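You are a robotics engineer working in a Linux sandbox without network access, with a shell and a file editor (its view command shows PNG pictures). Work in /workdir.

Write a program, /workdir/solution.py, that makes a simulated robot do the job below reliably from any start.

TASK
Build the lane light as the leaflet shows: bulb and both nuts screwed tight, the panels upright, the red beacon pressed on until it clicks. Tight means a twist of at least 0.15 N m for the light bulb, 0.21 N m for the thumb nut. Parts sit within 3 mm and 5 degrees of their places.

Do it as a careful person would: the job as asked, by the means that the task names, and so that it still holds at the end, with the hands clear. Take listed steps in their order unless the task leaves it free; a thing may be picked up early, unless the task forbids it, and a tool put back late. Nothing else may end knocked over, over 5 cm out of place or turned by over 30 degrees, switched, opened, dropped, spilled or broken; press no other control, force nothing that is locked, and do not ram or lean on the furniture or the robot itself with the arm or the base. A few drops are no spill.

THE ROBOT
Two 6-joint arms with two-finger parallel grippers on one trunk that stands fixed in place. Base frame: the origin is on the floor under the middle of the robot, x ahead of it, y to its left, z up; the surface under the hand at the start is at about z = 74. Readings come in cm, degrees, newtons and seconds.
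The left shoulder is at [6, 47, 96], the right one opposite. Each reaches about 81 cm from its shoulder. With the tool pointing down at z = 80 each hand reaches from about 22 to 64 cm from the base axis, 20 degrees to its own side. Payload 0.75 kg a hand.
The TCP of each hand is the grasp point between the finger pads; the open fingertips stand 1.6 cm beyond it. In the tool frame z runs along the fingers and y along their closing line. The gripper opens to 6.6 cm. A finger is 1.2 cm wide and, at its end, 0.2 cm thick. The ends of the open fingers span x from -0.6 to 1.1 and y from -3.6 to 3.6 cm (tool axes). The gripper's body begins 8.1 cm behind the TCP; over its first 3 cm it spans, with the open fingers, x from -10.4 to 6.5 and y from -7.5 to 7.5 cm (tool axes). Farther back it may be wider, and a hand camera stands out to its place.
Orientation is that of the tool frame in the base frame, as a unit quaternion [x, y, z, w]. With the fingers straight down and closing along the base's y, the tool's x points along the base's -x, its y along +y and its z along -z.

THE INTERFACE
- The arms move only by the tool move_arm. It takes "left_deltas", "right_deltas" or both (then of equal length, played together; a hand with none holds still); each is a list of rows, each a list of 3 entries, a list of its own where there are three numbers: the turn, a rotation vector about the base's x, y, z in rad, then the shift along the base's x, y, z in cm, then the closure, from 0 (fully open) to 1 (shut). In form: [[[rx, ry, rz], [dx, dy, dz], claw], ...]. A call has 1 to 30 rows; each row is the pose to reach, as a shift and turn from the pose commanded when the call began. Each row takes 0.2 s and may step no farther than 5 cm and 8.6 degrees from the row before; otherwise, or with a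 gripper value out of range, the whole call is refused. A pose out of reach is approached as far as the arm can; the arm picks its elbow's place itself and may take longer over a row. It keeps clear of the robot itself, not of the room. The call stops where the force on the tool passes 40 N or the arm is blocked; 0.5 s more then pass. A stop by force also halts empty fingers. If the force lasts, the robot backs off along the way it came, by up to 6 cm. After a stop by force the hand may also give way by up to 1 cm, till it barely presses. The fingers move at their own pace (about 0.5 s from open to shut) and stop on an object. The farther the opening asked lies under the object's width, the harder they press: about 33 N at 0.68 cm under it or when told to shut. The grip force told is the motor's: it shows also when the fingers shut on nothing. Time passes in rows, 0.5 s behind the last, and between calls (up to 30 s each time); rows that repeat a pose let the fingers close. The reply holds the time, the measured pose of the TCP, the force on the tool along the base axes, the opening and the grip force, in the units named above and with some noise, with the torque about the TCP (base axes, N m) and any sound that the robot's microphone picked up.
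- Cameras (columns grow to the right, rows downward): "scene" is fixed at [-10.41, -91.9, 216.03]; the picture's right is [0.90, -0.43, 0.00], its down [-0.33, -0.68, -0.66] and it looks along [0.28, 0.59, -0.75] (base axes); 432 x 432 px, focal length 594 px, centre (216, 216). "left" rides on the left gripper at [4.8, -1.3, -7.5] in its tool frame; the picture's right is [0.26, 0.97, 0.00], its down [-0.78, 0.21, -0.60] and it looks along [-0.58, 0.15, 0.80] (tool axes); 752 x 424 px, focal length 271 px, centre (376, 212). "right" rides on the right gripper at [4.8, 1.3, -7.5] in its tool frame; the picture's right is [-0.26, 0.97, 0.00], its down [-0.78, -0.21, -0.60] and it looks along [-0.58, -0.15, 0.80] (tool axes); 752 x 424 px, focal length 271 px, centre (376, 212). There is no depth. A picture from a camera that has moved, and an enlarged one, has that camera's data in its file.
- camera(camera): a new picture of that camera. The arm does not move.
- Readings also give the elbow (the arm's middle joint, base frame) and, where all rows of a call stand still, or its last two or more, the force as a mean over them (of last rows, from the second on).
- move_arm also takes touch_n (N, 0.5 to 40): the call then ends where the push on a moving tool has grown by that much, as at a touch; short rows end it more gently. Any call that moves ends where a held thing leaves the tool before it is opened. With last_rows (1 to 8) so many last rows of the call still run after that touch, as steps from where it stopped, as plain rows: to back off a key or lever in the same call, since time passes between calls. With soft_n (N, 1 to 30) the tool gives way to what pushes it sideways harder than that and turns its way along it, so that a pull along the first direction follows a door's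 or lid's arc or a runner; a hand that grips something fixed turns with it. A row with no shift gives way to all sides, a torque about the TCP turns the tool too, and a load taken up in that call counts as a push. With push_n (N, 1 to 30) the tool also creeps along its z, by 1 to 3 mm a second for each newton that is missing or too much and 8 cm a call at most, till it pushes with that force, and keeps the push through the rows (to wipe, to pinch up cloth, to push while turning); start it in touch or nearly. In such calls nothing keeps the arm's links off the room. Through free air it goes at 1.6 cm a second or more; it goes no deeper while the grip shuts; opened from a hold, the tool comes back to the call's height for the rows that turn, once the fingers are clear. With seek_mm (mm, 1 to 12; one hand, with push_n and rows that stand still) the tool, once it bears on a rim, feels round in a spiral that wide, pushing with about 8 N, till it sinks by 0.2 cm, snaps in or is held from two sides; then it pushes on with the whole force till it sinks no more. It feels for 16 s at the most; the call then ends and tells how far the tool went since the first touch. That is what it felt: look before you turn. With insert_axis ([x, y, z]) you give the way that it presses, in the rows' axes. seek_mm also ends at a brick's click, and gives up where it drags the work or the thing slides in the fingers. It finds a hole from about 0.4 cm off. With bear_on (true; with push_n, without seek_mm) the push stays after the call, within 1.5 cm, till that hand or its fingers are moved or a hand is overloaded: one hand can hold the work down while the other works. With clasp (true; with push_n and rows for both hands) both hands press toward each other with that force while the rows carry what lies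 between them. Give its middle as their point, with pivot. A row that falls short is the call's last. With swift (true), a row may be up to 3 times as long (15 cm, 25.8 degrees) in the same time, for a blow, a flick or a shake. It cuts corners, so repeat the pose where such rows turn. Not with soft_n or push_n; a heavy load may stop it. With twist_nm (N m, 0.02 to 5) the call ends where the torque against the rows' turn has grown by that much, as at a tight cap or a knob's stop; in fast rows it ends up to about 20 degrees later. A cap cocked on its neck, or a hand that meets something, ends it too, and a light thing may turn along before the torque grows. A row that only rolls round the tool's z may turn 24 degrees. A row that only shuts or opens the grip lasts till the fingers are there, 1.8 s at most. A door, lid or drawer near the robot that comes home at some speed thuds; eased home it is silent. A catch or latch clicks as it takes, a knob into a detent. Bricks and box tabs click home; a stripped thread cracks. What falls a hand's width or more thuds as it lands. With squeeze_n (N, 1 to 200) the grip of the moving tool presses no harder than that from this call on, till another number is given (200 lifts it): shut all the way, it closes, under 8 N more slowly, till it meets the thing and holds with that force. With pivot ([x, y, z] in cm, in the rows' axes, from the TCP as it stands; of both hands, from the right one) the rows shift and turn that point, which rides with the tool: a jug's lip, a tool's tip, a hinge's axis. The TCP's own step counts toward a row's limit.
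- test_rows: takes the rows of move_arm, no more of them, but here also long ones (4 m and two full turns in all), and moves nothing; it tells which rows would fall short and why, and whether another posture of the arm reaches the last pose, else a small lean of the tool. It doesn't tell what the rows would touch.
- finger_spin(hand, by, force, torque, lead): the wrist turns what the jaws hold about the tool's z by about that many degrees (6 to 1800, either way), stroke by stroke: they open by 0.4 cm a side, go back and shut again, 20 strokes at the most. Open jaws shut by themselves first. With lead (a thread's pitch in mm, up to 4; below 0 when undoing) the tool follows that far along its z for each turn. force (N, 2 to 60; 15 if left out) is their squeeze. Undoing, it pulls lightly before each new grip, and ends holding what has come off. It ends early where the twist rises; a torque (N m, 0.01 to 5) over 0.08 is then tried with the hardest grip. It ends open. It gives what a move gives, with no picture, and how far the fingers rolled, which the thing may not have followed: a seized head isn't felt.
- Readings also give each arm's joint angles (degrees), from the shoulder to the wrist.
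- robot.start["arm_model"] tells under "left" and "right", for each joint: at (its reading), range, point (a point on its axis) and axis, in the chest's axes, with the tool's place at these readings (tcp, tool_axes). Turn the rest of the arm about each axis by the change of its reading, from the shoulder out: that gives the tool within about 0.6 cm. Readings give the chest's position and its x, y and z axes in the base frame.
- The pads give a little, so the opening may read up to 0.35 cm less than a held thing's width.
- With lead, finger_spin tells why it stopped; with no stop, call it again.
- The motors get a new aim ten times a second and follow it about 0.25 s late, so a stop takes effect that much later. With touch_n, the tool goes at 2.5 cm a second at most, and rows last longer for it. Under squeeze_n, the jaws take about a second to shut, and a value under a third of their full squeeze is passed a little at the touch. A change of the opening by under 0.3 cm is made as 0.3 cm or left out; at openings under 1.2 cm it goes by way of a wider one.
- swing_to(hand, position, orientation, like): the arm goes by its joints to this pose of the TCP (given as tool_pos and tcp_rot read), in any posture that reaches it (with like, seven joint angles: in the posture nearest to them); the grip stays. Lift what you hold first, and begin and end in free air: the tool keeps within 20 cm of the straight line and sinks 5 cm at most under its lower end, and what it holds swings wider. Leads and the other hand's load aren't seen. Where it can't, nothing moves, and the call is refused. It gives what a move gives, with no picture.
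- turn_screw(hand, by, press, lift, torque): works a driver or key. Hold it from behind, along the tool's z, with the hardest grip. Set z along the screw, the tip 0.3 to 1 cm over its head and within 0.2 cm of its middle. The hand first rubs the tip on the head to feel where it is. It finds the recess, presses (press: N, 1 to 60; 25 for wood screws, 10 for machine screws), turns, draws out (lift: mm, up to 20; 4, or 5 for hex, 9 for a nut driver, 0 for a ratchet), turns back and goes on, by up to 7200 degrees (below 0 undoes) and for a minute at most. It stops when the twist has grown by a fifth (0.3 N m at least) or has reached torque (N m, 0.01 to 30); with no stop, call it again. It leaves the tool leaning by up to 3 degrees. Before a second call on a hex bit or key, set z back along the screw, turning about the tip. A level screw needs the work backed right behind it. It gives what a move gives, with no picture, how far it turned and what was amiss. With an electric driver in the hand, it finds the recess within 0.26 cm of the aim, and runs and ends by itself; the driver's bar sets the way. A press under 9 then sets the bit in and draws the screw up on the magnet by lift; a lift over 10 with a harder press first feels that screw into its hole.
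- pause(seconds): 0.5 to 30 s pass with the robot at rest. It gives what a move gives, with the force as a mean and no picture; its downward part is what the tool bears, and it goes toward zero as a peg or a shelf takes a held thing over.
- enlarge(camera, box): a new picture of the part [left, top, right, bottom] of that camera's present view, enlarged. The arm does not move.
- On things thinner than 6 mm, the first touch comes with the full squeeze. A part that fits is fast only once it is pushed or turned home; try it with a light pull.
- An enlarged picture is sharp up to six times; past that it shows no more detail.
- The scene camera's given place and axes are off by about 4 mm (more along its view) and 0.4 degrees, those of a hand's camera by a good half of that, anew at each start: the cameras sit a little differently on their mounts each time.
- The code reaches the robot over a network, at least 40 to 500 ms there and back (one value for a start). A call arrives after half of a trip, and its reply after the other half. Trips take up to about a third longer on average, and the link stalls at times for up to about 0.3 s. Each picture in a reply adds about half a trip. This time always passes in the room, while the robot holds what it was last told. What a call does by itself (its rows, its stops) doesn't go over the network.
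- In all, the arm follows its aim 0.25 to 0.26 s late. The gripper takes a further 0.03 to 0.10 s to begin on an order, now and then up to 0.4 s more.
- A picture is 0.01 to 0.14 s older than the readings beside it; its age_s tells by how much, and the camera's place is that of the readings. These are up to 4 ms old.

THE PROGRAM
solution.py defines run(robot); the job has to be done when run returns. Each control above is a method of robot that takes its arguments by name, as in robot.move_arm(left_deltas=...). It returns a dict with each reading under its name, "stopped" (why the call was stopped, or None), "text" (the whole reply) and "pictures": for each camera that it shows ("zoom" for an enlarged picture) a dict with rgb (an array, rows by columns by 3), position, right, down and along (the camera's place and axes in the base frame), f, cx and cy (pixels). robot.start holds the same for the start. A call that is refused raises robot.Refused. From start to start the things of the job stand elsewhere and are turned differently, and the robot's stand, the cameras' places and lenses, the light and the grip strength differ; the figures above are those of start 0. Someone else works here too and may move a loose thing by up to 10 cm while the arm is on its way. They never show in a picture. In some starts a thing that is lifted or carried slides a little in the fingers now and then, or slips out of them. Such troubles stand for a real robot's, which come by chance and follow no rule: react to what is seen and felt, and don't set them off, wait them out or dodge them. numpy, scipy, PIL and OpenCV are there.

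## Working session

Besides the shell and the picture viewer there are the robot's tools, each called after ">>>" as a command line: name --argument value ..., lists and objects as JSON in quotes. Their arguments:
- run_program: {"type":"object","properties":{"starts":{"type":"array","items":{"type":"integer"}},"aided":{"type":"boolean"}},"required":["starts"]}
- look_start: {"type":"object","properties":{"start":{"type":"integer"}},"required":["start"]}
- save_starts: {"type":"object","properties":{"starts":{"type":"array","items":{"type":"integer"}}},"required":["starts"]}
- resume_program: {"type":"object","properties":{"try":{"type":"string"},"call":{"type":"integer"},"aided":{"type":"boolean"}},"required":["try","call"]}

Start 0 reads:
time: 0.0
left_tool_pos: [33.31, 25.21, 110.44]
left_tcp_rot: [0.001, 1.0, 0.004, -0.006]
left_ft_force: [-0.5, -0.8, -0.4]
left_wrist_torque: [-0.02, 0.0, 0.01]
left_finger_gap: 6.59
left_grip_force: 0.0
left_joint angles: [38.5, -0.8, 0.0, 82.5, 0.1, 99.2, 38.4]
left_elbow: [10.3, 43.61, 126.08]
right_tool_pos: [28.3, -5.53, 105.78]
right_tcp_rot: [-0.002, 1.0, -0.008, -0.004]
right_ft_force: [0.2, 0.3, -0.4]
right_wrist_torque: [-0.02, 0.01, 0.0]
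right_finger_gap: 6.59
right_grip_force: 0.1
right_joint angles: [61.7, 24.5, 0.0, 56.1, 0.0, 100.4, 61.5]
right_elbow: [14.5, -31.31, 120.78]
chest position: [-0.01, 0.01, 96.0]
chest axes: [[1.0, 0.0, 0.0], [0.0, 1.0, 0.0], [0.0, 0.0, 1.0]]
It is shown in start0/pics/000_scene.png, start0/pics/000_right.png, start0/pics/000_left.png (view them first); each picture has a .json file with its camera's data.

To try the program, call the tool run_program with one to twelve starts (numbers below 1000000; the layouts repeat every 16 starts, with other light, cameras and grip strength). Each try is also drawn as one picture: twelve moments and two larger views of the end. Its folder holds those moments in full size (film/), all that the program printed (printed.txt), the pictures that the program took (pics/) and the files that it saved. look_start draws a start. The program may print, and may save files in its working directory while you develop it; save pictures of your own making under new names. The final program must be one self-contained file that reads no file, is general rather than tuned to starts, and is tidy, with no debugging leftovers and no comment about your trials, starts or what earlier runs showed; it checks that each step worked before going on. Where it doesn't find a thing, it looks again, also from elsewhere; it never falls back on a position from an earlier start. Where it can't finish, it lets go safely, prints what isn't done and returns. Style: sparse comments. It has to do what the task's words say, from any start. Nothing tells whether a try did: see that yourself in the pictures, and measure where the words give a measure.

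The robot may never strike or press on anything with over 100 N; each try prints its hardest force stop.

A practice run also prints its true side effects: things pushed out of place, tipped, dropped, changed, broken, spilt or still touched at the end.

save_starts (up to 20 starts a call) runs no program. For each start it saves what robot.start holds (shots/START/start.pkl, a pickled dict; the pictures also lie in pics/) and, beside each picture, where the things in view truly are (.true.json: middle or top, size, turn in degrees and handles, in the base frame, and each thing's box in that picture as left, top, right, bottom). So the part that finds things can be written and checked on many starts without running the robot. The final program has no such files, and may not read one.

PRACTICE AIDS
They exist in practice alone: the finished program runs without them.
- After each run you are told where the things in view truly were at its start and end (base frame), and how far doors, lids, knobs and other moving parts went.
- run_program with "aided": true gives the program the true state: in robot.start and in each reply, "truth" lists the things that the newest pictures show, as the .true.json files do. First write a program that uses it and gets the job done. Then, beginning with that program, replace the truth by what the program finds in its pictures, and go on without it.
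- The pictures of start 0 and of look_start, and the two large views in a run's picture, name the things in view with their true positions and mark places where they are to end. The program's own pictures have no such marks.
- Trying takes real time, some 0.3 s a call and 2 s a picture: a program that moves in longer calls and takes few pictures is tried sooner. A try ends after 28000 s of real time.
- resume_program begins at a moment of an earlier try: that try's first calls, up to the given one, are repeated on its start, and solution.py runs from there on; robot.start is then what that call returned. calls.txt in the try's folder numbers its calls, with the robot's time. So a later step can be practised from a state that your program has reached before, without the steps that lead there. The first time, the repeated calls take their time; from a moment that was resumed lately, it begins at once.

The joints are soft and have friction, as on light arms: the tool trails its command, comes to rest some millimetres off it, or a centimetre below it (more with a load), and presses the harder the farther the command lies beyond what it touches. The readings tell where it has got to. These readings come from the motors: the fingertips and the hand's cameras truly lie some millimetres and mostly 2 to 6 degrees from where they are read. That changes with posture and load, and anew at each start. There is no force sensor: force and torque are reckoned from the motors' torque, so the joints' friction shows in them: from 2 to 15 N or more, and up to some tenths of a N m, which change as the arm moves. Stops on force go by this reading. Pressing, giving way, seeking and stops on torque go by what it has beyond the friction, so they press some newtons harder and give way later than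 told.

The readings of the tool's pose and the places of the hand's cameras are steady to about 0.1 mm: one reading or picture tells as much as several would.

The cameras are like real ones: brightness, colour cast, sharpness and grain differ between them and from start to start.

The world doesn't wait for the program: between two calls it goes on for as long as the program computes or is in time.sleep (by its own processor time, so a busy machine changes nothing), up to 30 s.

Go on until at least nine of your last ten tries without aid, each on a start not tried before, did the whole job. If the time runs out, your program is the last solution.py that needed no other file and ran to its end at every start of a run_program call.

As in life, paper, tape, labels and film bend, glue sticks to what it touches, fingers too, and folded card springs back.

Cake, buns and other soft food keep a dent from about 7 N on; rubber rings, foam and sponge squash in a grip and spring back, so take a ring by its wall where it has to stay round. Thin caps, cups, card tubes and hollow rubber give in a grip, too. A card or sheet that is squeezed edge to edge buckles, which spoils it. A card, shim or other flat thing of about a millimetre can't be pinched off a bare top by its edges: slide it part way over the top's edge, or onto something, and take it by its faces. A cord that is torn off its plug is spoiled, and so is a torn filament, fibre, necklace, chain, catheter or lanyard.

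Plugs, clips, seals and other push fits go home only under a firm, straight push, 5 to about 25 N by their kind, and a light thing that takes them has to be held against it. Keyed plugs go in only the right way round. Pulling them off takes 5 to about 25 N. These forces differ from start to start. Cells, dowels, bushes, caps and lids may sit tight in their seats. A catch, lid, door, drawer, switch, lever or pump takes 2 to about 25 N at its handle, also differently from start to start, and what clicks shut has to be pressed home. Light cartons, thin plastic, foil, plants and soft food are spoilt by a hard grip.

```bash
cd /workdir; ls -laR . | head -50; cat start0/pics/*.json; nproc; free -g; python3 -V
```

```text
.:
total 16
drwxr-xr-x  4 agent agent 4096 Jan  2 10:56 .
drwxr-xr-x 22 root  root  4096 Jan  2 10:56 ..
drwxr-xr-x  2 agent agent 4096 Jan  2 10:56 pics
drwxr-xr-x  3 agent agent 4096 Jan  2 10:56 start0

./pics:
total 8
drwxr-xr-x 2 agent agent 4096 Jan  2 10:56 .
drwxr-xr-x 4 agent agent 4096 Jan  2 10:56 ..

./start0:
total 12
drwxr-xr-x 3 agent agent 4096 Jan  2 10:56 .
drwxr-xr-x 4 agent agent 4096 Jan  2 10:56 ..
drwxr-xr-x 2 agent agent 4096 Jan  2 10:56 pics

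./start0/pics:
total 1164
drwxr-xr-x 2 agent agent   4096 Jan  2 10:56 .
drwxr-xr-x 3 agent agent   4096 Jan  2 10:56 ..
-rw-r--r-- 1 agent agent    194 Jan  1  1970 000_left.json
-rw-r--r-- 1 agent agent 413362 Jan  1  1970 000_left.png
-rw-r--r-- 1 agent agent    197 Jan  1  1970 000_right.json
-rw-r--r-- 1 agent agent 443030 Jan  1  1970 000_right.png
-rw-r--r-- 1 agent agent    196 Jan  1  1970 000_scene.json
-rw-r--r-- 1 agent agent 307737 Jan  1  1970 000_scene.png
{"position": [28.54, 23.95, 118.07], "right": [-0.2527, 0.9675, 0.0108], "down": [0.784, 0.1982, 0.5882], "along": [0.5669, 0.1571, -0.8086], "f": 270.7, "cx": 376.0, "cy": 212.0, "age_s": 0.09}{"position": [23.58, -4.27, 113.25], "right": [0.2543, 0.967, -0.0178], "down": [0.7817, -0.1946, 0.5925], "along": [0.5695, -0.1646, -0.8054], "f": 270.7, "cx": 376.0, "cy": 212.0, "age_s": 0.094}{"position": [-10.41, -91.9, 216.03], "right": [0.9015, -0.4327, 0.0], "down": [-0.3263, -0.6798, -0.6568], "along": [0.2842, 0.5922, -0.754], "f": 593.5, "cx": 216.0, "cy": 216.0, "age_s": 0.077}2
               total        used        free      shared  buff/cache   available
Mem:               3           0           3           0           0           3
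Swap:              0           0           0
Python 3.13.15
```

View /workdir/start0/pics/000_scene.png

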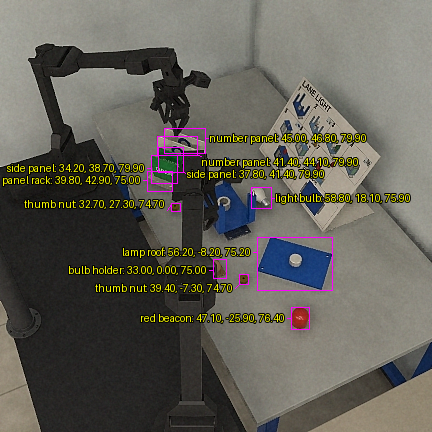

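View /workdir/start0/pics/000_right.png

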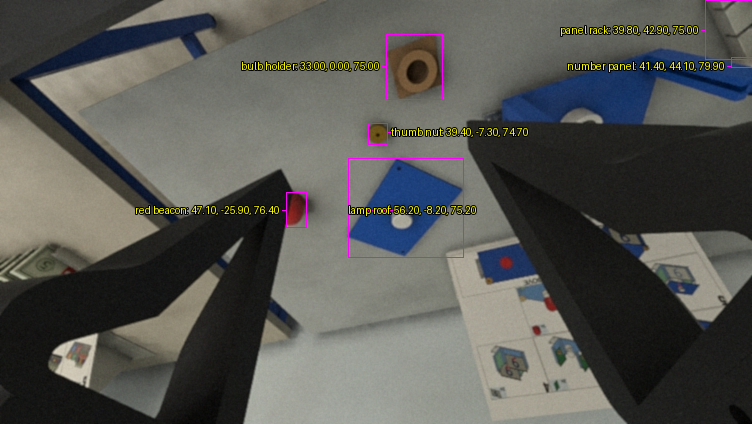

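View /workdir/start0/pics/000_left.png

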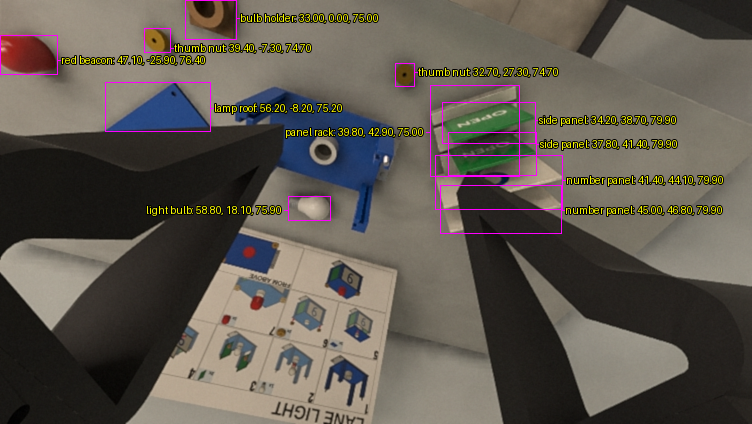

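>>> save_starts --starts '[0,1,2,3,4,5,6,7,8,9,10,11,12,13,14,15]'

```text
shots/0: start.pkl, pics/000_scene.true.json, pics/000_right.true.json, pics/000_left.true.json
shots/1: start.pkl, pics/000_scene.true.json, pics/000_right.true.json, pics/000_left.true.json
shots/2: start.pkl, pics/000_scene.true.json, pics/000_right.true.json, pics/000_left.true.json
shots/3: start.pkl, pics/000_scene.true.json, pics/000_right.true.json, pics/000_left.true.json
shots/4: start.pkl, pics/000_scene.true.json, pics/000_right.true.json, pics/000_left.true.json
shots/5: start.pkl, pics/000_scene.true.json, pics/000_right.true.json, pics/000_left.true.json
shots/6: start.pkl, pics/000_scene.true.json, pics/000_right.true.json, pics/000_left.true.json
shots/7: start.pkl, pics/000_scene.true.json, pics/000_right.true.json, pics/000_left.true.json
shots/8: start.pkl, pics/000_scene.true.json, pics/000_right.true.json, pics/000_left.true.json
shots/9: start.pkl, pics/000_scene.true.json, pics/000_right.true.json, pics/000_left.true.json
shots/10: start.pkl, pics/000_scene.true.json, pics/000_right.true.json, pics/000_left.true.json
shots/11: start.pkl, pics/000_scene.true.json, pics/000_right.true.json, pics/000_left.true.json
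shots/12: start.pkl, pics/000_scene.true.json, pics/000_right.true.json, pics/000_left.true.json
shots/13: start.pkl, pics/000_scene.true.json, pics/000_right.true.json, pics/000_left.true.json
shots/14: start.pkl, pics/000_scene.true.json, pics/000_right.true.json, pics/000_left.true.json
shots/15: start.pkl, pics/000_scene.true.json, pics/000_right.true.json, pics/000_left.true.json
```

```bash
cd /workdir; ls shots shots/0 shots/0/pics; cat shots/0/pics/*scene*.true.json; python3 -c "
import pickle,pprint
d=pickle.load(open('shots/0/start.pkl','rb'))
for k,v in d.items():
    if k=='pictures': 
        for c,p in v.items(): print(c,{a:(b if a!='rgb' else b.shape) for a,b in p.items()})
    else: print(k); pprint.pprint(v,width=200)
"; pip list 2>/dev/null
```

```text
shots:
0
1
10
11
12
13
14
15
2
3
4
5
6
7
8
9

shots/0:
pics
start.pkl

shots/0/pics:
000_left.json
000_left.png
000_left.true.json
000_right.json
000_right.png
000_right.true.json
000_scene.json
000_scene.png
000_scene.true.json
{"time_s": 0.0, "things": [{"name": "side panel", "centre": [34.2, 38.7, 79.9], "size": [9.3, 0.4, 10.9], "yaw": -53.0, "tilt": 3, "foot_top_z": [74.5, 85.4], "box": [151, 155, 177, 183]}, {"name": "number panel", "centre": [41.4, 44.1, 79.9], "size": [15.3, 0.4, 10.9], "yaw": -53.0, "tilt": 3, "foot_top_z": [74.5, 85.4], "box": [157, 136, 197, 155]}, {"name": "side panel", "centre": [37.8, 41.4, 79.9], "size": [9.3, 0.4, 10.9], "yaw": -53.0, "tilt": 3, "foot_top_z": [74.5, 85.4], "box": [158, 147, 183, 172]}, {"name": "number panel", "centre": [45.0, 46.8, 79.9], "size": [15.3, 0.4, 10.9], "yaw": -53.0, "tilt": 3, "foot_top_z": [74.5, 85.4], "box": [164, 128, 205, 153]}, {"name": "lamp roof", "centre": [56.2, -8.2, 75.2], "size": [19.4, 13.4, 2.4], "yaw": 134.0, "tilt": 0, "foot_top_z":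 [74.0, 76.4], "box": [257, 237, 332, 290]}, {"name": "light bulb", "centre": [58.8, 18.1, 75.9], "size": [4.5, 4.5, 7.8], "yaw": -13.0, "tilt": 79, "foot_top_z": [72.3, 79.5], "box": [251, 187, 271, 208]}, {"name": "thumb nut", "centre": [39.4, -7.3, 74.7], "size": [2.8, 2.7, 1.5], "yaw": 132.0, "tilt": 0, "foot_top_z": [74.0, 75.5], "box": [239, 274, 248, 284]}, {"name": "thumb nut", "centre": [32.7, 27.3, 74.7], "size": [2.8, 2.7, 1.5], "yaw": 72.0, "tilt": 0, "foot_top_z": [74.0, 75.5], "box": [171, 203, 180, 211]}, {"name": "red beacon", "centre": [47.1, -25.9, 76.4], "size": [4.8, 4.8, 4.9], "yaw": 114.0, "tilt": 0, "foot_top_z": [74.0, 78.9], "box": [291, 307, 309, 329]}, {"name": "bulb holder", "centre": [33.0, 0.0, 75.0], "size": [6.0, 6.0, 2.0], "yaw": -90.0, "tilt": 0, "foot_top_z": [74.0, 76.0], "box": [213, 259, 226, 278]}, {"name": "panel rack", "centre": [39.8, 42.9, 75.0], "size": [12.0, 17.5, 2.0], "yaw": -53.0, "tilt": 0, "foot_top_z": [74.0, 76.0], "box": [147, 171, 172, 191]}]}stopped
None
text
('time: 0.0\n'
 'left_tool_pos: [33.31, 25.21, 110.44]\n'
 'left_tcp_rot: [0.001, 1.0, 0.004, -0.006]\n'
 'left_ft_force: [-0.5, -0.8, -0.4]\n'
 'left_wrist_torque: [-0.02, 0.0, 0.01]\n'
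 'left_finger_gap: 6.59\n'
 'left_grip_force: 0.0\n'
 'left_joint angles: [38.5, -0.8, 0.0, 82.5, 0.1, 99.2, 38.4]\n'
 'left_elbow: [10.3, 43.61, 126.08]\n'
 'right_tool_pos: [28.3, -5.53, 105.78]\n'
 'right_tcp_rot: [-0.002, 1.0, -0.008, -0.004]\n'
 'right_ft_force: [0.2, 0.3, -0.4]\n'
 'right_wrist_torque: [-0.02, 0.01, 0.0]\n'
 'right_finger_gap: 6.59\n'
 'right_grip_force: 0.1\n'
 'right_joint angles: [61.7, 24.5, 0.0, 56.1, 0.0, 100.4, 61.5]\n'
 'right_elbow: [14.5, -31.31, 120.78]\n'
 'chest position: [-0.01, 0.01, 96.0]\n'
 'chest axes: [[1.0, 0.0, 0.0], [0.0, 1.0, 0.0], [0.0, 0.0, 1.0]]')
time
0.0
left_tool_pos
[33.31, 25.21, 110.44]
left_tcp_rot
[0.001, 1.0, 0.004, -0.006]
left_ft_force
[-0.5, -0.8, -0.4]
left_wrist_torque
[-0.02, 0.0, 0.01]
left_finger_gap
6.59
left_grip_force
0.0
left_joint angles
[38.5, -0.8, 0.0, 82.5, 0.1, 99.2, 38.4]
left_elbow
[10.3, 43.61, 126.08]
right_tool_pos
[28.3, -5.53, 105.78]
right_tcp_rot
[-0.002, 1.0, -0.008, -0.004]
right_ft_force
[0.2, 0.3, -0.4]
right_wrist_torque
[-0.02, 0.01, 0.0]
right_finger_gap
6.59
right_grip_force
0.1
right_joint angles
[61.7, 24.5, 0.0, 56.1, 0.0, 100.4, 61.5]
right_elbow
[14.5, -31.31, 120.78]
chest position
[-0.01, 0.01, 96.0]
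chest axes
[[1.0, 0.0, 0.0], [0.0, 1.0, 0.0], [0.0, 0.0, 1.0]]
scene {'position': array([-10.41, -91.9 , 216.03]), 'right': array([ 0.9015, -0.4327,  0.    ]), 'down': array([-0.3263, -0.6798, -0.6568]), 'along': array([ 0.2842,  0.5922, -0.754 ]), 'f': 593.5, 'cx': 216.0, 'cy': 216.0, 'age_s': 0.077, 'rgb': (432, 432, 3)}
right {'position': array([ 23.58,  -4.27, 113.25]), 'right': array([ 0.2543,  0.967 , -0.0178]), 'down': array([ 0.7817, -0.1946,  0.5925]), 'along': array([ 0.5695, -0.1646, -0.8054]), 'f': 270.7, 'cx': 376.0, 'cy': 212.0, 'age_s': 0.094, 'rgb': (424, 752, 3)}
left {'position': array([ 28.54,  23.95, 118.07]), 'right': array([-0.2527,  0.9675,  0.0108]), 'down': array([0.784 , 0.1982, 0.5882]), 'along': array([ 0.5669,  0.1571, -0.8086]), 'f': 270.7, 'cx': 376.0, 'cy': 212.0, 'age_s': 0.09, 'rgb': (424, 752, 3)}
arm_model
{'left': {'at': [38.52, -0.79, 0.0, 82.45, 0.06, 99.19, 38.4],
          'axis': [[0.0, 0.0, -1.0], [0.6228, 0.7824, 0.0], [0.0, 0.0, 0.0], [0.6228, 0.7824, 0.0], [-0.7741, 0.6162, -0.1451], [0.6229, 0.7823, -0.001], [0.0122, -0.0085, 0.9999]],
          'point': [[6.0, 47.0, -4.8], [6.0, 47.0, 0.0], [6.0, 47.0, 0.0], [10.33, 43.55, 30.08], [25.82, 31.23, 32.98], [33.56, 25.06, 34.43], [33.43, 25.15, 23.96]],
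          'range': [[-175.0, 175.0], [-104.0, 70.0], [0.0, 0.0], [2.0, 178.0], [-175.0, 175.0], [-105.0, 126.0], [-175.0, 175.0]],
          'slides': [False, False, False, False, False, False, False],
          'tcp': [33.32, 25.23, 14.46],
          'tool_axes': [[-0.9999, 0.0013, 0.0114], [0.0014, 1.0, 0.0085], [-0.0114, 0.0085, -0.9999]]},
 'right': {'at': [61.73, 24.46, 0.0, 56.13, 0.04, 100.41, 61.48],
           'axis': [[0.0, 0.0, 1.0], [-0.8807, 0.4737, 0.0], [0.0, 0.0, 0.0], [-0.8807, 0.4737, 0.0], [0.4673, 0.8689, 0.1635], [-0.8807, 0.4736, 0.0006], [-0.0089, -0.0152, -0.9998]],
           'point': [[6.0, -47.0, -4.81], [6.0, -47.0, 0.0], [6.0, -47.0, 0.0], [14.45, -31.29, 24.84], [23.8, -13.91, 28.11], [28.47, -5.22, 29.75], [28.38, -5.38, 19.27]],
           'range': [[-175.0, 175.0], [-104.0, 70.0], [0.0, 0.0], [2.0, 178.0], [-175.0, 175.0], [-105.0, 126.0], [-175.0, 175.0]],
           'slides': [False, False, False, False, False, False, False],
           'tcp': [28.3, -5.52, 9.78],
           'tool_axes': [[-1.0, -0.0035, 0.0081], [-0.0036, 0.9999, -0.0151], [-0.0081, -0.0152, -0.9999]]}}
```

```bash
cd /workdir; python3 -c "
import json,glob
for s in range(16):
    print('---',s)
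    seen={}
    for c in ['scene','left','right']:
        d=json.load(open(f'shots/{s}/pics/000_{c}.true.json'))
        for t in d['things']:
            seen[(t['name'],tuple(t['centre']))]=t
    for k,t in sorted(seen.items()):
        print('  ',t['name'],t['centre'],t['size'],t['yaw'],t['tilt'],{a:b for a,b in t.items() if a not in ('name','centre','size','yaw','tilt','box','foot_top_z')})
"
python3 -c "
from PIL import Image
for g in range(4):
    im=Image.new('RGB',(1728,1728))
    for i in range(4):
        s=g*4+i
        im.paste(Image.open(f'shots/{s}/pics/000_scene.png').resize((864,864),Image.LANCZOS),((i%2)*864,(i//2)*864))
    im.save(f'/tmp/sc{g}.png')
"; python3 -c "import numpy,scipy,cv2,PIL;print(numpy.__version__,scipy.__version__,cv2.__version__,PIL.__version__)"; python3 -c "import matplotlib"; python3 -c "import torch";python3 -c "import sklearn"; python3 -c "import numba"; which gcc g++
```

```text
--- 0
   bulb holder [33.0, 0.0, 75.0] [6.0, 6.0, 2.0] -90.0 0 {}
   lamp roof [56.2, -8.2, 75.2] [19.4, 13.4, 2.4] 134.0 0 {}
   light bulb [58.8, 18.1, 75.9] [4.5, 4.5, 7.8] -13.0 79 {}
   number panel [41.4, 44.1, 79.9] [15.3, 0.4, 10.9] -53.0 3 {}
   number panel [45.0, 46.8, 79.9] [15.3, 0.4, 10.9] -53.0 3 {}
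   panel rack [39.8, 42.9, 75.0] [12.0, 17.5, 2.0] -53.0 0 {}
   red beacon [47.1, -25.9, 76.4] [4.8, 4.8, 4.9] 114.0 0 {}
   side panel [34.2, 38.7, 79.9] [9.3, 0.4, 10.9] -53.0 3 {}
   side panel [37.8, 41.4, 79.9] [9.3, 0.4, 10.9] -53.0 3 {}
   thumb nut [32.7, 27.3, 74.7] [2.8, 2.7, 1.5] 72.0 0 {}
   thumb nut [39.4, -7.3, 74.7] [2.8, 2.7, 1.5] 132.0 0 {}
--- 1
   bulb holder [38.0, -5.0, 75.0] [6.0, 6.0, 2.0] -90.0 0 {}
   lamp roof [65.1, -14.9, 75.2] [19.4, 13.4, 2.4] -35.0 0 {}
   light bulb [61.9, 20.7, 75.9] [4.5, 4.5, 7.8] -65.0 79 {}
   number panel [60.0, 39.5, 79.9] [15.3, 0.4, 10.9] -75.0 3 {}
   number panel [64.3, 40.7, 79.9] [15.3, 0.4, 10.9] -75.0 3 {}
   red beacon [46.7, -16.5, 76.4] [4.8, 4.8, 4.9] -39.0 0 {}
   side panel [51.3, 37.1, 79.9] [9.3, 0.4, 10.9] -75.0 3 {}
   side panel [55.6, 38.3, 79.9] [9.3, 0.4, 10.9] -75.0 3 {}
   thumb nut [34.3, 12.4, 74.7] [2.8, 2.7, 1.5] 171.0 0 {}
   thumb nut [41.1, 3.8, 74.7] [2.8, 2.7, 1.5] -94.0 0 {}
--- 2
   bulb holder [38.0, -10.0, 75.0] [6.0, 6.0, 2.0] -90.0 0 {}
   lamp roof [53.9, -19.7, 75.2] [19.4, 13.4, 2.4] 178.0 0 {}
   light bulb [30.2, -3.7, 75.9] [4.5, 4.5, 7.8] -150.0 79 {}
   number panel [60.8, 34.6, 79.9] [15.3, 0.4, 10.9] -55.0 3 {}
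   number panel [64.5, 37.1, 79.9] [15.3, 0.4, 10.9] -55.0 3 {}
   red beacon [50.6, -36.3, 76.4] [4.8, 4.8, 4.9] -171.0 0 {}
   side panel [53.4, 29.4, 79.9] [9.3, 0.4, 10.9] -55.0 3 {}
   side panel [57.1, 32.0, 79.9] [9.3, 0.4, 10.9] -55.0 3 {}
   thumb nut [32.5, -20.1, 74.7] [2.8, 2.7, 1.5] -26.0 0 {}
   thumb nut [38.4, 1.1, 74.7] [2.8, 2.7, 1.5] -171.0 0 {}
--- 3
   bulb holder [33.0, -25.0, 75.0] [6.0, 6.0, 2.0] -90.0 0 {}
   lamp roof [65.7, -32.9, 75.2] [19.4, 13.4, 2.4] 90.0 0 {}
   light bulb [31.5, 1.1, 75.9] [4.5, 4.5, 7.8] -161.0 79 {}
   number panel [55.2, 22.2, 79.9] [15.3, 0.4, 10.9] -113.0 3 {}
   number panel [59.4, 20.4, 79.9] [15.3, 0.4, 10.9] -113.0 3 {}
   panel rack [53.4, 23.0, 75.0] [12.0, 17.5, 2.0] -113.0 0 {}
   red beacon [35.7, -34.9, 76.4] [4.8, 4.8, 4.9] 12.0 0 {}
   side panel [46.9, 25.7, 79.9] [9.3, 0.4, 10.9] -113.0 3 {}
   side panel [51.1, 23.9, 79.9] [9.3, 0.4, 10.9] -113.0 3 {}
   thumb nut [35.0, -12.4, 74.7] [2.8, 2.7, 1.5] 23.0 0 {}
   thumb nut [51.7, -39.4, 74.7] [2.8, 2.7, 1.5] 82.0 0 {}
--- 4
   bulb holder [33.0, -10.0, 75.0] [6.0, 6.0, 2.0] -90.0 0 {}
   lamp roof [51.6, -18.8, 75.2] [19.4, 13.4, 2.4] -130.0 0 {}
   light bulb [30.1, 8.1, 75.9] [4.5, 4.5, 7.8] -173.0 79 {}
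   number panel [46.2, 34.1, 79.9] [15.3, 0.4, 10.9] -90.0 3 {}
   number panel [50.7, 34.0, 79.9] [15.3, 0.4, 10.9] -90.0 3 {}
   panel rack [44.2, 34.1, 75.0] [12.0, 17.5, 2.0] -90.0 0 {}
   red beacon [30.6, -25.4, 76.4] [4.8, 4.8, 4.9] -10.0 0 {}
   side panel [37.2, 34.1, 79.9] [9.3, 0.4, 10.9] -90.0 3 {}
   side panel [41.7, 34.1, 79.9] [9.3, 0.4, 10.9] -90.0 3 {}
   thumb nut [28.6, -2.0, 74.7] [2.8, 2.7, 1.5] -127.0 0 {}
   thumb nut [42.8, -38.4, 74.7] [2.8, 2.7, 1.5] -152.0 0 {}
--- 5
   bulb holder [38.0, -5.0, 75.0] [6.0, 6.0, 2.0] -90.0 0 {}
   lamp roof [64.9, -10.4, 75.2] [19.4, 13.4, 2.4] -87.0 0 {}
   light bulb [36.1, 17.9, 75.9] [4.5, 4.5, 7.8] 25.0 79 {}
   number panel [45.8, 36.1, 79.9] [15.3, 0.4, 10.9] -93.0 3 {}
   number panel [50.3, 35.9, 79.9] [15.3, 0.4, 10.9] -93.0 3 {}
   panel rack [43.8, 36.2, 75.0] [12.0, 17.5, 2.0] -93.0 0 {}
   red beacon [49.5, -3.3, 76.4] [4.8, 4.8, 4.9] 88.0 0 {}
   side panel [36.8, 36.5, 79.9] [9.3, 0.4, 10.9] -93.0 3 {}
   side panel [41.3, 36.3, 79.9] [9.3, 0.4, 10.9] -93.0 3 {}
   thumb nut [33.0, 9.3, 74.7] [2.8, 2.7, 1.5] -164.0 0 {}
   thumb nut [50.6, -21.4, 74.7] [2.8, 2.7, 1.5] -153.0 0 {}
--- 6
   bulb holder [38.0, -5.0, 75.0] [6.0, 6.0, 2.0] -90.0 0 {}
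   lamp roof [59.5, -7.7, 75.2] [19.4, 13.4, 2.4] -164.0 0 {}
   light bulb [59.5, -25.1, 75.9] [4.5, 4.5, 7.8] -92.0 79 {}
   number panel [61.2, 42.1, 79.9] [15.3, 0.4, 10.9] -73.0 3 {}
   number panel [65.5, 43.4, 79.9] [15.3, 0.4, 10.9] -73.0 3 {}
   panel rack [59.3, 41.5, 75.0] [12.0, 17.5, 2.0] -73.0 0 {}
   red beacon [34.6, -19.5, 76.4] [4.8, 4.8, 4.9] 109.0 0 {}
   side panel [52.6, 39.4, 79.9] [9.3, 0.4, 10.9] -73.0 3 {}
   side panel [56.9, 40.8, 79.9] [9.3, 0.4, 10.9] -73.0 3 {}
   thumb nut [43.2, 3.5, 74.7] [2.8, 2.7, 1.5] 87.0 0 {}
   thumb nut [43.3, -27.8, 74.7] [2.8, 2.7, 1.5] -108.0 0 {}
--- 7
   five dollar bundle [42.5, -71.1, 77.8] [15.6, 1.1, 6.6] 0.0 0 {}
   lamp roof [51.2, -0.7, 75.2] [19.4, 13.4, 2.4] 16.0 0 {}
   light bulb [52.3, 24.3, 75.9] [4.5, 4.5, 7.8] -123.0 79 {}
   number panel [44.4, 46.9, 79.9] [15.3, 0.4, 10.9] -113.0 3 {}
   number panel [48.6, 45.2, 79.9] [15.3, 0.4, 10.9] -113.0 3 {}
   one dollar bundle [42.5, -78.7, 77.8] [15.6, 1.1, 6.6] 0.0 0 {}
   panel rack [42.6, 47.7, 75.0] [12.0, 17.5, 2.0] -113.0 0 {}
   red beacon [50.0, -14.6, 76.4] [4.8, 4.8, 4.9] -86.0 0 {}
   side panel [36.1, 50.4, 79.9] [9.3, 0.4, 10.9] -113.0 3 {}
   side panel [40.3, 48.7, 79.9] [9.3, 0.4, 10.9] -113.0 3 {}
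   ten dollar bundle [42.5, -82.5, 77.8] [15.6, 1.1, 6.6] 0.0 0 {}
   thumb nut [29.7, 28.8, 74.7] [2.8, 2.7, 1.5] 26.0 0 {}
   thumb nut [38.9, -25.5, 74.7] [2.8, 2.7, 1.5] 83.0 0 {}
   twenty dollar bundle [42.5, -74.9, 77.8] [15.6, 1.1, 6.6] 0.0 0 {}
--- 8
   bulb holder [28.0, -10.0, 75.0] [6.0, 6.0, 2.0] -90.0 0 {}
   lamp roof [51.5, -14.2, 75.2] [19.4, 13.4, 2.4] 88.0 0 {}
   light bulb [38.8, -14.9, 75.9] [4.5, 4.5, 7.8] -104.0 79 {}
   number panel [44.5, 36.2, 79.9] [15.3, 0.4, 10.9] -105.0 3 {}
   number panel [48.8, 35.0, 79.9] [15.3, 0.4, 10.9] -105.0 3 {}
   panel rack [42.5, 36.7, 75.0] [12.0, 17.5, 2.0] -105.0 0 {}
   red beacon [34.0, -38.6, 76.4] [4.8, 4.8, 4.9] -52.0 0 {}
   side panel [35.8, 38.6, 79.9] [9.3, 0.4, 10.9] -105.0 3 {}
   side panel [40.1, 37.4, 79.9] [9.3, 0.4, 10.9] -105.0 3 {}
   thumb nut [32.3, 0.6, 74.7] [2.8, 2.7, 1.5] -73.0 0 {}
   thumb nut [35.8, -24.3, 74.7] [2.8, 2.7, 1.5] -47.0 0 {}
--- 9
   bulb holder [38.0, -5.0, 75.0] [6.0, 6.0, 2.0] -90.0 0 {}
   lamp roof [53.7, -11.8, 75.2] [19.4, 13.4, 2.4] -72.0 0 {}
   light bulb [31.4, -12.5, 75.9] [4.5, 4.5, 7.8] -95.0 79 {}
   number panel [51.3, 37.7, 79.9] [15.3, 0.4, 10.9] -121.0 3 {}
   number panel [55.2, 35.3, 79.9] [15.3, 0.4, 10.9] -121.0 3 {}
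   panel rack [49.6, 38.7, 75.0] [12.0, 17.5, 2.0] -121.0 0 {}
   red beacon [40.0, -19.5, 76.4] [4.8, 4.8, 4.9] 97.0 0 {}
   side panel [43.6, 42.3, 79.9] [9.3, 0.4, 10.9] -121.0 3 {}
   side panel [47.5, 40.0, 79.9] [9.3, 0.4, 10.9] -121.0 3 {}
   thumb nut [32.5, -22.8, 74.7] [2.8, 2.7, 1.5] -52.0 0 {}
   thumb nut [34.4, 12.1, 74.7] [2.8, 2.7, 1.5] -28.0 0 {}
--- 10
   bulb holder [33.0, -5.0, 75.0] [6.0, 6.0, 2.0] -90.0 0 {}
   lamp roof [52.7, -10.3, 75.2] [19.4, 13.4, 2.4] -80.0 0 {}
   light bulb [37.8, -19.7, 75.9] [4.5, 4.5, 7.8] -178.0 79 {}
   number panel [57.7, 33.4, 79.9] [15.3, 0.4, 10.9] -97.0 3 {}
   number panel [62.2, 32.8, 79.9] [15.3, 0.4, 10.9] -97.0 3 {}
   red beacon [56.7, -29.4, 76.4] [4.8, 4.8, 4.9] -31.0 0 {}
   side panel [48.8, 34.4, 79.9] [9.3, 0.4, 10.9] -97.0 3 {}
   side panel [53.2, 33.9, 79.9] [9.3, 0.4, 10.9] -97.0 3 {}
   thumb nut [24.9, -8.6, 74.7] [2.8, 2.7, 1.5] -74.0 0 {}
   thumb nut [37.4, 7.2, 74.7] [2.8, 2.7, 1.5] 4.0 0 {}
--- 11
   bulb holder [38.0, -20.0, 75.0] [6.0, 6.0, 2.0] -90.0 0 {}
   lamp roof [59.5, -38.0, 75.2] [19.4, 13.4, 2.4] -32.0 0 {}
   light bulb [35.7, -3.1, 75.9] [4.5, 4.5, 7.8] 156.0 79 {}
   number panel [51.1, 27.0, 79.9] [15.3, 0.4, 10.9] -69.0 3 {}
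   number panel [55.3, 28.6, 79.9] [15.3, 0.4, 10.9] -69.0 3 {}
   panel rack [49.2, 26.3, 75.0] [12.0, 17.5, 2.0] -69.0 0 {}
   red beacon [39.7, -28.0, 76.4] [4.8, 4.8, 4.9] 179.0 0 {}
   side panel [42.7, 23.8, 79.9] [9.3, 0.4, 10.9] -69.0 3 {}
   side panel [46.9, 25.4, 79.9] [9.3, 0.4, 10.9] -69.0 3 {}
   thumb nut [32.0, -24.2, 74.7] [2.8, 2.7, 1.5] 84.0 0 {}
   thumb nut [54.7, -17.2, 74.7] [2.8, 2.7, 1.5] -29.0 0 {}
--- 12
   bulb holder [33.0, -5.0, 75.0] [6.0, 6.0, 2.0] -90.0 0 {}
   lamp roof [48.3, -7.0, 75.2] [19.4, 13.4, 2.4] 179.0 0 {}
   leaflet [74.5, 3.1, 87.3] [42.0, 19.3, 26.5] -99.0 0 {}
   light bulb [34.7, 6.1, 75.9] [4.5, 4.5, 7.8] -178.0 79 {}
   number panel [57.3, 36.8, 79.9] [15.3, 0.4, 10.9] -90.0 3 {}
   number panel [61.8, 36.8, 79.9] [15.3, 0.4, 10.9] -90.0 3 {}
   panel rack [55.3, 36.8, 75.0] [12.0, 17.5, 2.0] -90.0 0 {}
   red beacon [46.5, -29.0, 76.4] [4.8, 4.8, 4.9] 130.0 0 {}
   side panel [48.3, 36.9, 79.9] [9.3, 0.4, 10.9] -90.0 3 {}
   side panel [52.8, 36.9, 79.9] [9.3, 0.4, 10.9] -90.0 3 {}
   thumb nut [32.3, -16.9, 74.7] [2.8, 2.7, 1.5] 21.0 0 {}
   thumb nut [36.8, 19.9, 74.7] [2.8, 2.7, 1.5] -159.0 0 {}
--- 13
   bulb holder [28.0, -15.0, 75.0] [6.0, 6.0, 2.0] -90.0 0 {}
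   lamp roof [48.9, -20.3, 75.2] [19.4, 13.4, 2.4] -78.0 0 {}
   light bulb [30.5, 9.1, 75.9] [4.5, 4.5, 7.8] 146.0 79 {}
   number panel [49.4, 27.7, 79.9] [15.3, 0.4, 10.9] -73.0 3 {}
   number panel [53.7, 29.0, 79.9] [15.3, 0.4, 10.9] -73.0 3 {}
   panel rack [47.5, 27.1, 75.0] [12.0, 17.5, 2.0] -73.0 0 {}
   red beacon [33.8, -30.7, 76.4] [4.8, 4.8, 4.9] -69.0 0 {}
   side panel [40.8, 25.1, 79.9] [9.3, 0.4, 10.9] -73.0 3 {}
   side panel [45.1, 26.4, 79.9] [9.3, 0.4, 10.9] -73.0 3 {}
   thumb nut [23.9, -26.0, 74.7] [2.8, 2.7, 1.5] 112.0 0 {}
   thumb nut [25.0, -33.3, 74.7] [2.8, 2.7, 1.5] 106.0 0 {}
--- 14
   bulb holder [33.0, -5.0, 75.0] [6.0, 6.0, 2.0] -90.0 0 {}
   lamp roof [52.6, -11.6, 75.2] [19.4, 13.4, 2.4] 49.0 0 {}
   light bulb [31.4, 30.1, 75.9] [4.5, 4.5, 7.8] 82.0 79 {}
   number panel [50.0, 37.3, 79.9] [15.3, 0.4, 10.9] -78.0 3 {}
   number panel [54.4, 38.2, 79.9] [15.3, 0.4, 10.9] -78.0 3 {}
   panel rack [48.0, 36.8, 75.0] [12.0, 17.5, 2.0] -78.0 0 {}
   red beacon [40.8, -33.0, 76.4] [4.8, 4.8, 4.9] -116.0 0 {}
   side panel [41.2, 35.4, 79.9] [9.3, 0.4, 10.9] -78.0 3 {}
   side panel [45.6, 36.3, 79.9] [9.3, 0.4, 10.9] -78.0 3 {}
   thumb nut [34.0, -32.3, 74.7] [2.8, 2.7, 1.5] -18.0 0 {}
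   thumb nut [34.4, -21.7, 74.7] [2.8, 2.7, 1.5] -87.0 0 {}
--- 15
   bulb holder [38.0, 0.0, 75.0] [6.0, 6.0, 2.0] -90.0 0 {}
   lamp roof [66.7, -16.5, 75.2] [19.4, 13.4, 2.4] 83.0 0 {}
   light bulb [65.2, 10.4, 75.9] [4.5, 4.5, 7.8] 26.0 79 {}
   number panel [52.0, 43.2, 79.9] [15.3, 0.4, 10.9] -61.0 3 {}
   number panel [55.9, 45.3, 79.9] [15.3, 0.4, 10.9] -61.0 3 {}
   red beacon [46.7, -21.2, 76.4] [4.8, 4.8, 4.9] -143.0 0 {}
   side panel [44.1, 38.8, 79.9] [9.3, 0.4, 10.9] -61.0 3 {}
   side panel [48.0, 41.0, 79.9] [9.3, 0.4, 10.9] -61.0 3 {}
   thumb nut [33.6, -30.2, 74.7] [2.8, 2.7, 1.5] -79.0 0 {}
   thumb nut [46.0, 5.0, 74.7] [2.8, 2.7, 1.5] -148.0 0 {}
2.3.5 1.16.1 4.12.0 12.3.0Traceback (most recent call last):
  File "<string>", line 1, in <module>
    import matplotlib
ModuleNotFoundError: No module named 'matplotlib'
Traceback (most recent call last):
  File "<string>", line 1, in <module>
    import torch
ModuleNotFoundError: No module named 'torch'
Traceback (most recent call last):
  File "<string>", line 1, in <module>
    import sklearn
ModuleNotFoundError: No module named 'sklearn'
Traceback (most recent call last):
  File "<string>", line 1, in <module>
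    import numba
ModuleNotFoundError: No module named 'numba'
which: no gcc in (/usr/local/sbin:/usr/local/bin:/usr/sbin:/usr/bin:/sbin:/bin)
which: no g++ in (/usr/local/sbin:/usr/local/bin:/usr/sbin:/usr/bin:/sbin:/bin)
```

View /tmp/sc0.png

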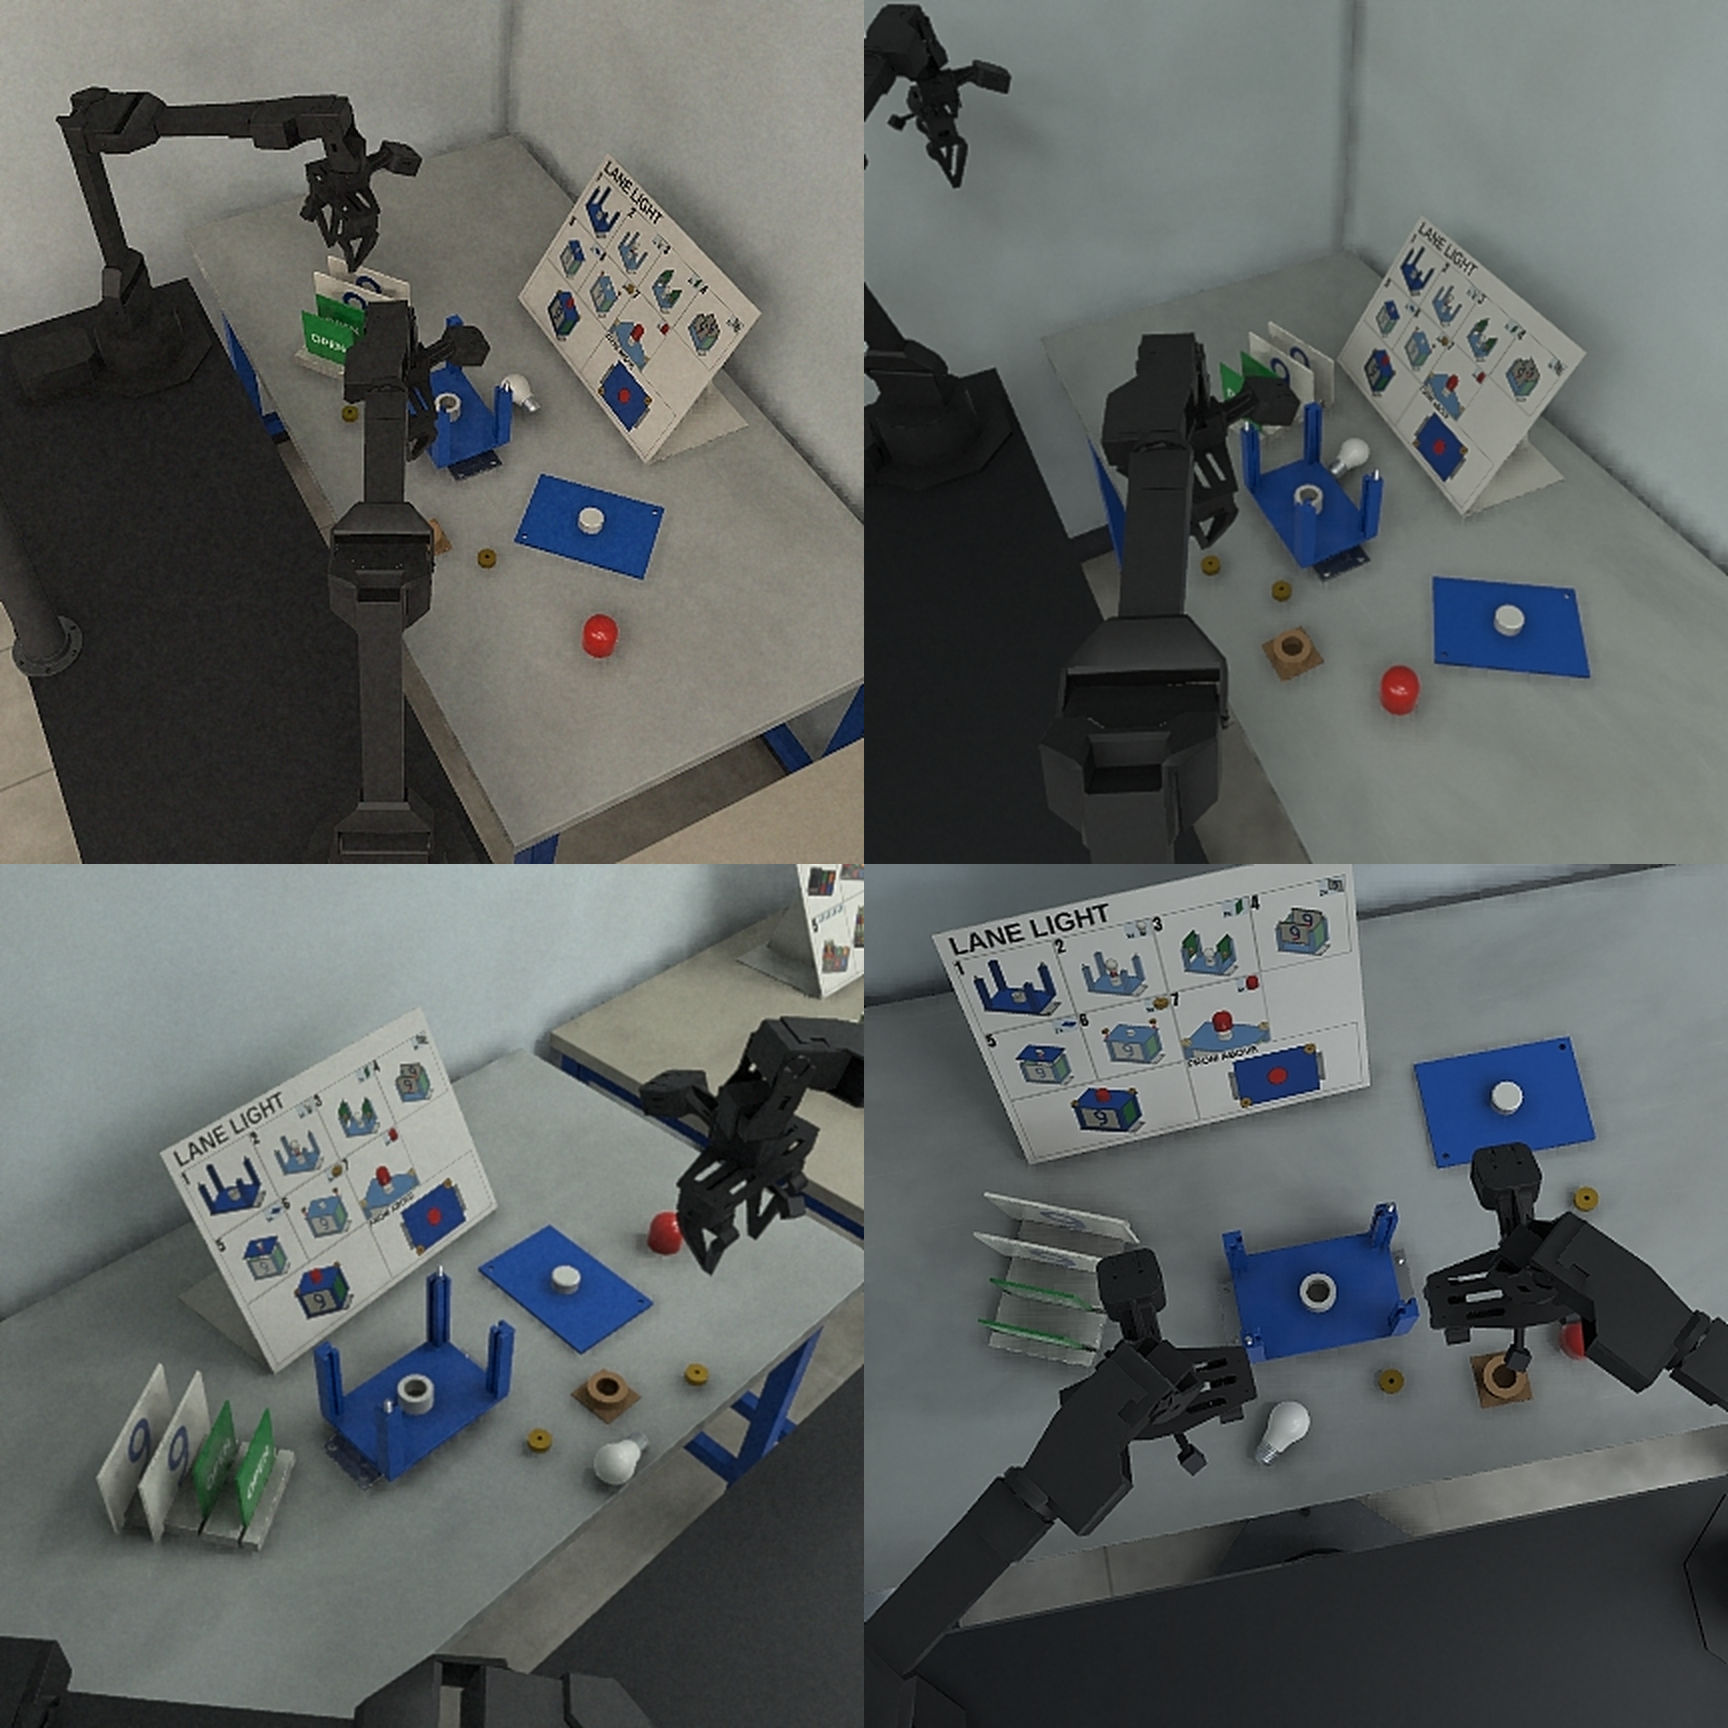

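```bash
cd /workdir; python3 -c "
from PIL import Image
import json,pickle
im=Image.new('RGB',(1728,1296))
for i in range(12):
    s=4+i
    im.paste(Image.open(f'shots/{s}/pics/000_scene.png'),((i%4)*432,(i//4)*432))
im.save(f'/tmp/sc1.png')
for s in range(16):
    d=pickle.load(open(f'shots/{s}/start.pkl','rb'))
    p=d['pictures']['scene']
    print(s,p['position'],p['f'],p['rgb'].shape,d['pictures']['left']['f'],d['pictures']['right']['f'],d['left_tool_pos'],d['right_tool_pos'],d['left_tcp_rot'],d['right_tcp_rot'],d['chest position'],d['arm_model']['left']['point'][1],d['left_finger_gap'])
"
```

```text
0 [-10.41 -91.9  216.03] 593.5 (432, 432, 3) 270.7 270.7 [33.31, 25.21, 110.44] [28.3, -5.53, 105.78] [0.001, 1.0, 0.004, -0.006] [-0.002, 1.0, -0.008, -0.004] [-0.01, 0.01, 96.0] [6.0, 47.0, 0.0] 6.59
1 [ 11.81 -53.44 164.29] 394.9 (432, 432, 3) 270.7 270.7 [20.97, 69.17, 113.31] [28.63, -2.84, 104.15] [-0.001, 1.0, -0.009, -0.005] [-0.003, 1.0, -0.009, -0.005] [-0.01, 0.0, 96.01] [6.0, 47.0, 0.0] 6.59
2 [ -6.3   57.34 173.27] 521.5 (432, 432, 3) 270.7 270.7 [24.57, 66.08, 106.8] [27.46, -8.83, 108.36] [-0.001, 1.0, -0.007, -0.008] [-0.002, 1.0, -0.007, -0.004] [-0.01, 0.01, 95.99] [6.0, 47.0, 0.0] 6.59
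3 [ 24.02   0.91 190.57] 509.3 (432, 432, 3) 270.7 270.7 [33.79, 9.96, 102.1] [36.72, -19.8, 102.27] [0.002, 1.0, 0.007, -0.006] [-0.003, 1.0, -0.004, -0.005] [-0.0, 0.0, 96.01] [6.0, 47.0, 0.0] 6.6
4 [-29.87 -59.36 184.94] 550.4 (432, 432, 3) 270.7 270.7 [29.22, 19.98, 112.16] [27.28, -9.26, 107.25] [0.001, 1.0, 0.006, -0.004] [-0.003, 1.0, -0.007, -0.004] [-0.0, 0.01, 95.99] [6.0, 47.0, 0.0] 6.61
5 [  0.26 -40.93 161.12] 401.1 (432, 432, 3) 270.7 270.7 [34.1, 29.88, 109.37] [28.61, -3.34, 105.52] [0.001, 1.0, 0.005, -0.006] [-0.004, 1.0, -0.008, -0.004] [0.0, 0.0, 96.01] [6.0, 47.0, 0.0] 6.59
6 [ -14.23 -112.55  188.41] 593.5 (432, 432, 3) 270.7 270.7 [41.12, 35.85, 107.65] [27.96, -6.97, 106.81] [0.001, 1.0, 0.002, -0.007] [-0.002, 1.0, -0.007, -0.003] [-0.01, -0.01, 95.99] [6.0, 47.0, 0.0] 6.6
7 [-17.86 -66.6  197.51] 530.2 (432, 432, 3) 270.7 270.7 [28.26, 39.23, 105.56] [39.5, -46.95, 103.5] [0.0, 1.0, 0.002, -0.005] [0.001, 1.0, 0.001, -0.007] [0.01, 0.0, 96.01] [6.0, 47.0, 0.0] 6.6
8 [ -26.24 -113.49  198.22] 593.5 (432, 432, 3) 270.7 270.7 [31.82, 15.34, 106.12] [32.61, -13.4, 102.21] [0.002, 1.0, 0.007, -0.005] [-0.003, 1.0, -0.005, -0.005] [-0.02, 0.02, 96.0] [6.0, 47.0, 0.0] 6.6
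9 [ 29.6  -73.78 194.64] 593.5 (432, 432, 3) 270.7 270.7 [30.09, 18.67, 109.38] [28.45, -4.92, 107.72] [0.002, 1.0, 0.006, -0.004] [-0.003, 1.0, -0.007, -0.004] [0.01, -0.01, 96.01] [6.0, 47.0, 0.0] 6.59
10 [ -7.2    5.49 227.08] 450.0 (432, 432, 3) 270.7 270.7 [27.95, 75.8, 101.18] [33.39, -11.22, 102.16] [-0.002, 1.0, -0.012, -0.01] [-0.003, 1.0, -0.006, -0.005] [0.0, -0.0, 96.0] [6.0, 47.0, 0.0] 6.61
11 [ -4.8  -81.14 132.57] 373.8 (432, 432, 3) 270.7 270.7 [27.89, 7.61, 108.1] [26.06, -12.47, 107.36] [0.003, 1.0, 0.006, -0.004] [0.0, 1.0, -0.007, -0.004] [0.0, 0.02, 96.0] [6.0, 47.0, 0.0] 6.6
12 [-47.07 -86.62 201.83] 593.5 (432, 432, 3) 270.7 270.7 [40.93, 35.17, 105.5] [35.05, -3.64, 102.03] [0.0, 1.0, 0.003, -0.006] [-0.003, 1.0, -0.008, -0.005] [0.0, -0.0, 96.01] [6.0, 47.0, 0.0] 6.6
13 [ 21.1   35.51 180.49] 391.5 (432, 432, 3) 270.7 270.7 [28.0, 6.94, 106.37] [30.08, -18.55, 108.63] [0.002, 1.0, 0.007, -0.004] [-0.002, 1.0, -0.007, -0.005] [-0.01, -0.01, 96.0] [6.0, 47.0, 0.0] 6.59
14 [ 25.7  -50.91 171.07] 434.2 (432, 432, 3) 270.7 270.7 [32.74, 13.17, 102.23] [32.84, -12.86, 102.16] [0.002, 1.0, 0.006, -0.003] [-0.003, 1.0, -0.006, -0.005] [-0.0, -0.0, 95.99] [6.0, 47.0, 0.0] 6.59
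15 [ 11.48  76.7  153.56] 550.0 (432, 432, 3) 270.7 270.7 [30.34, 18.15, 112.26] [27.69, -7.93, 105.11] [0.002, 1.0, 0.005, -0.005] [-0.003, 1.0, -0.008, -0.004] [-0.0, 0.0, 95.99] [6.0, 47.0, 0.0] 6.6
```

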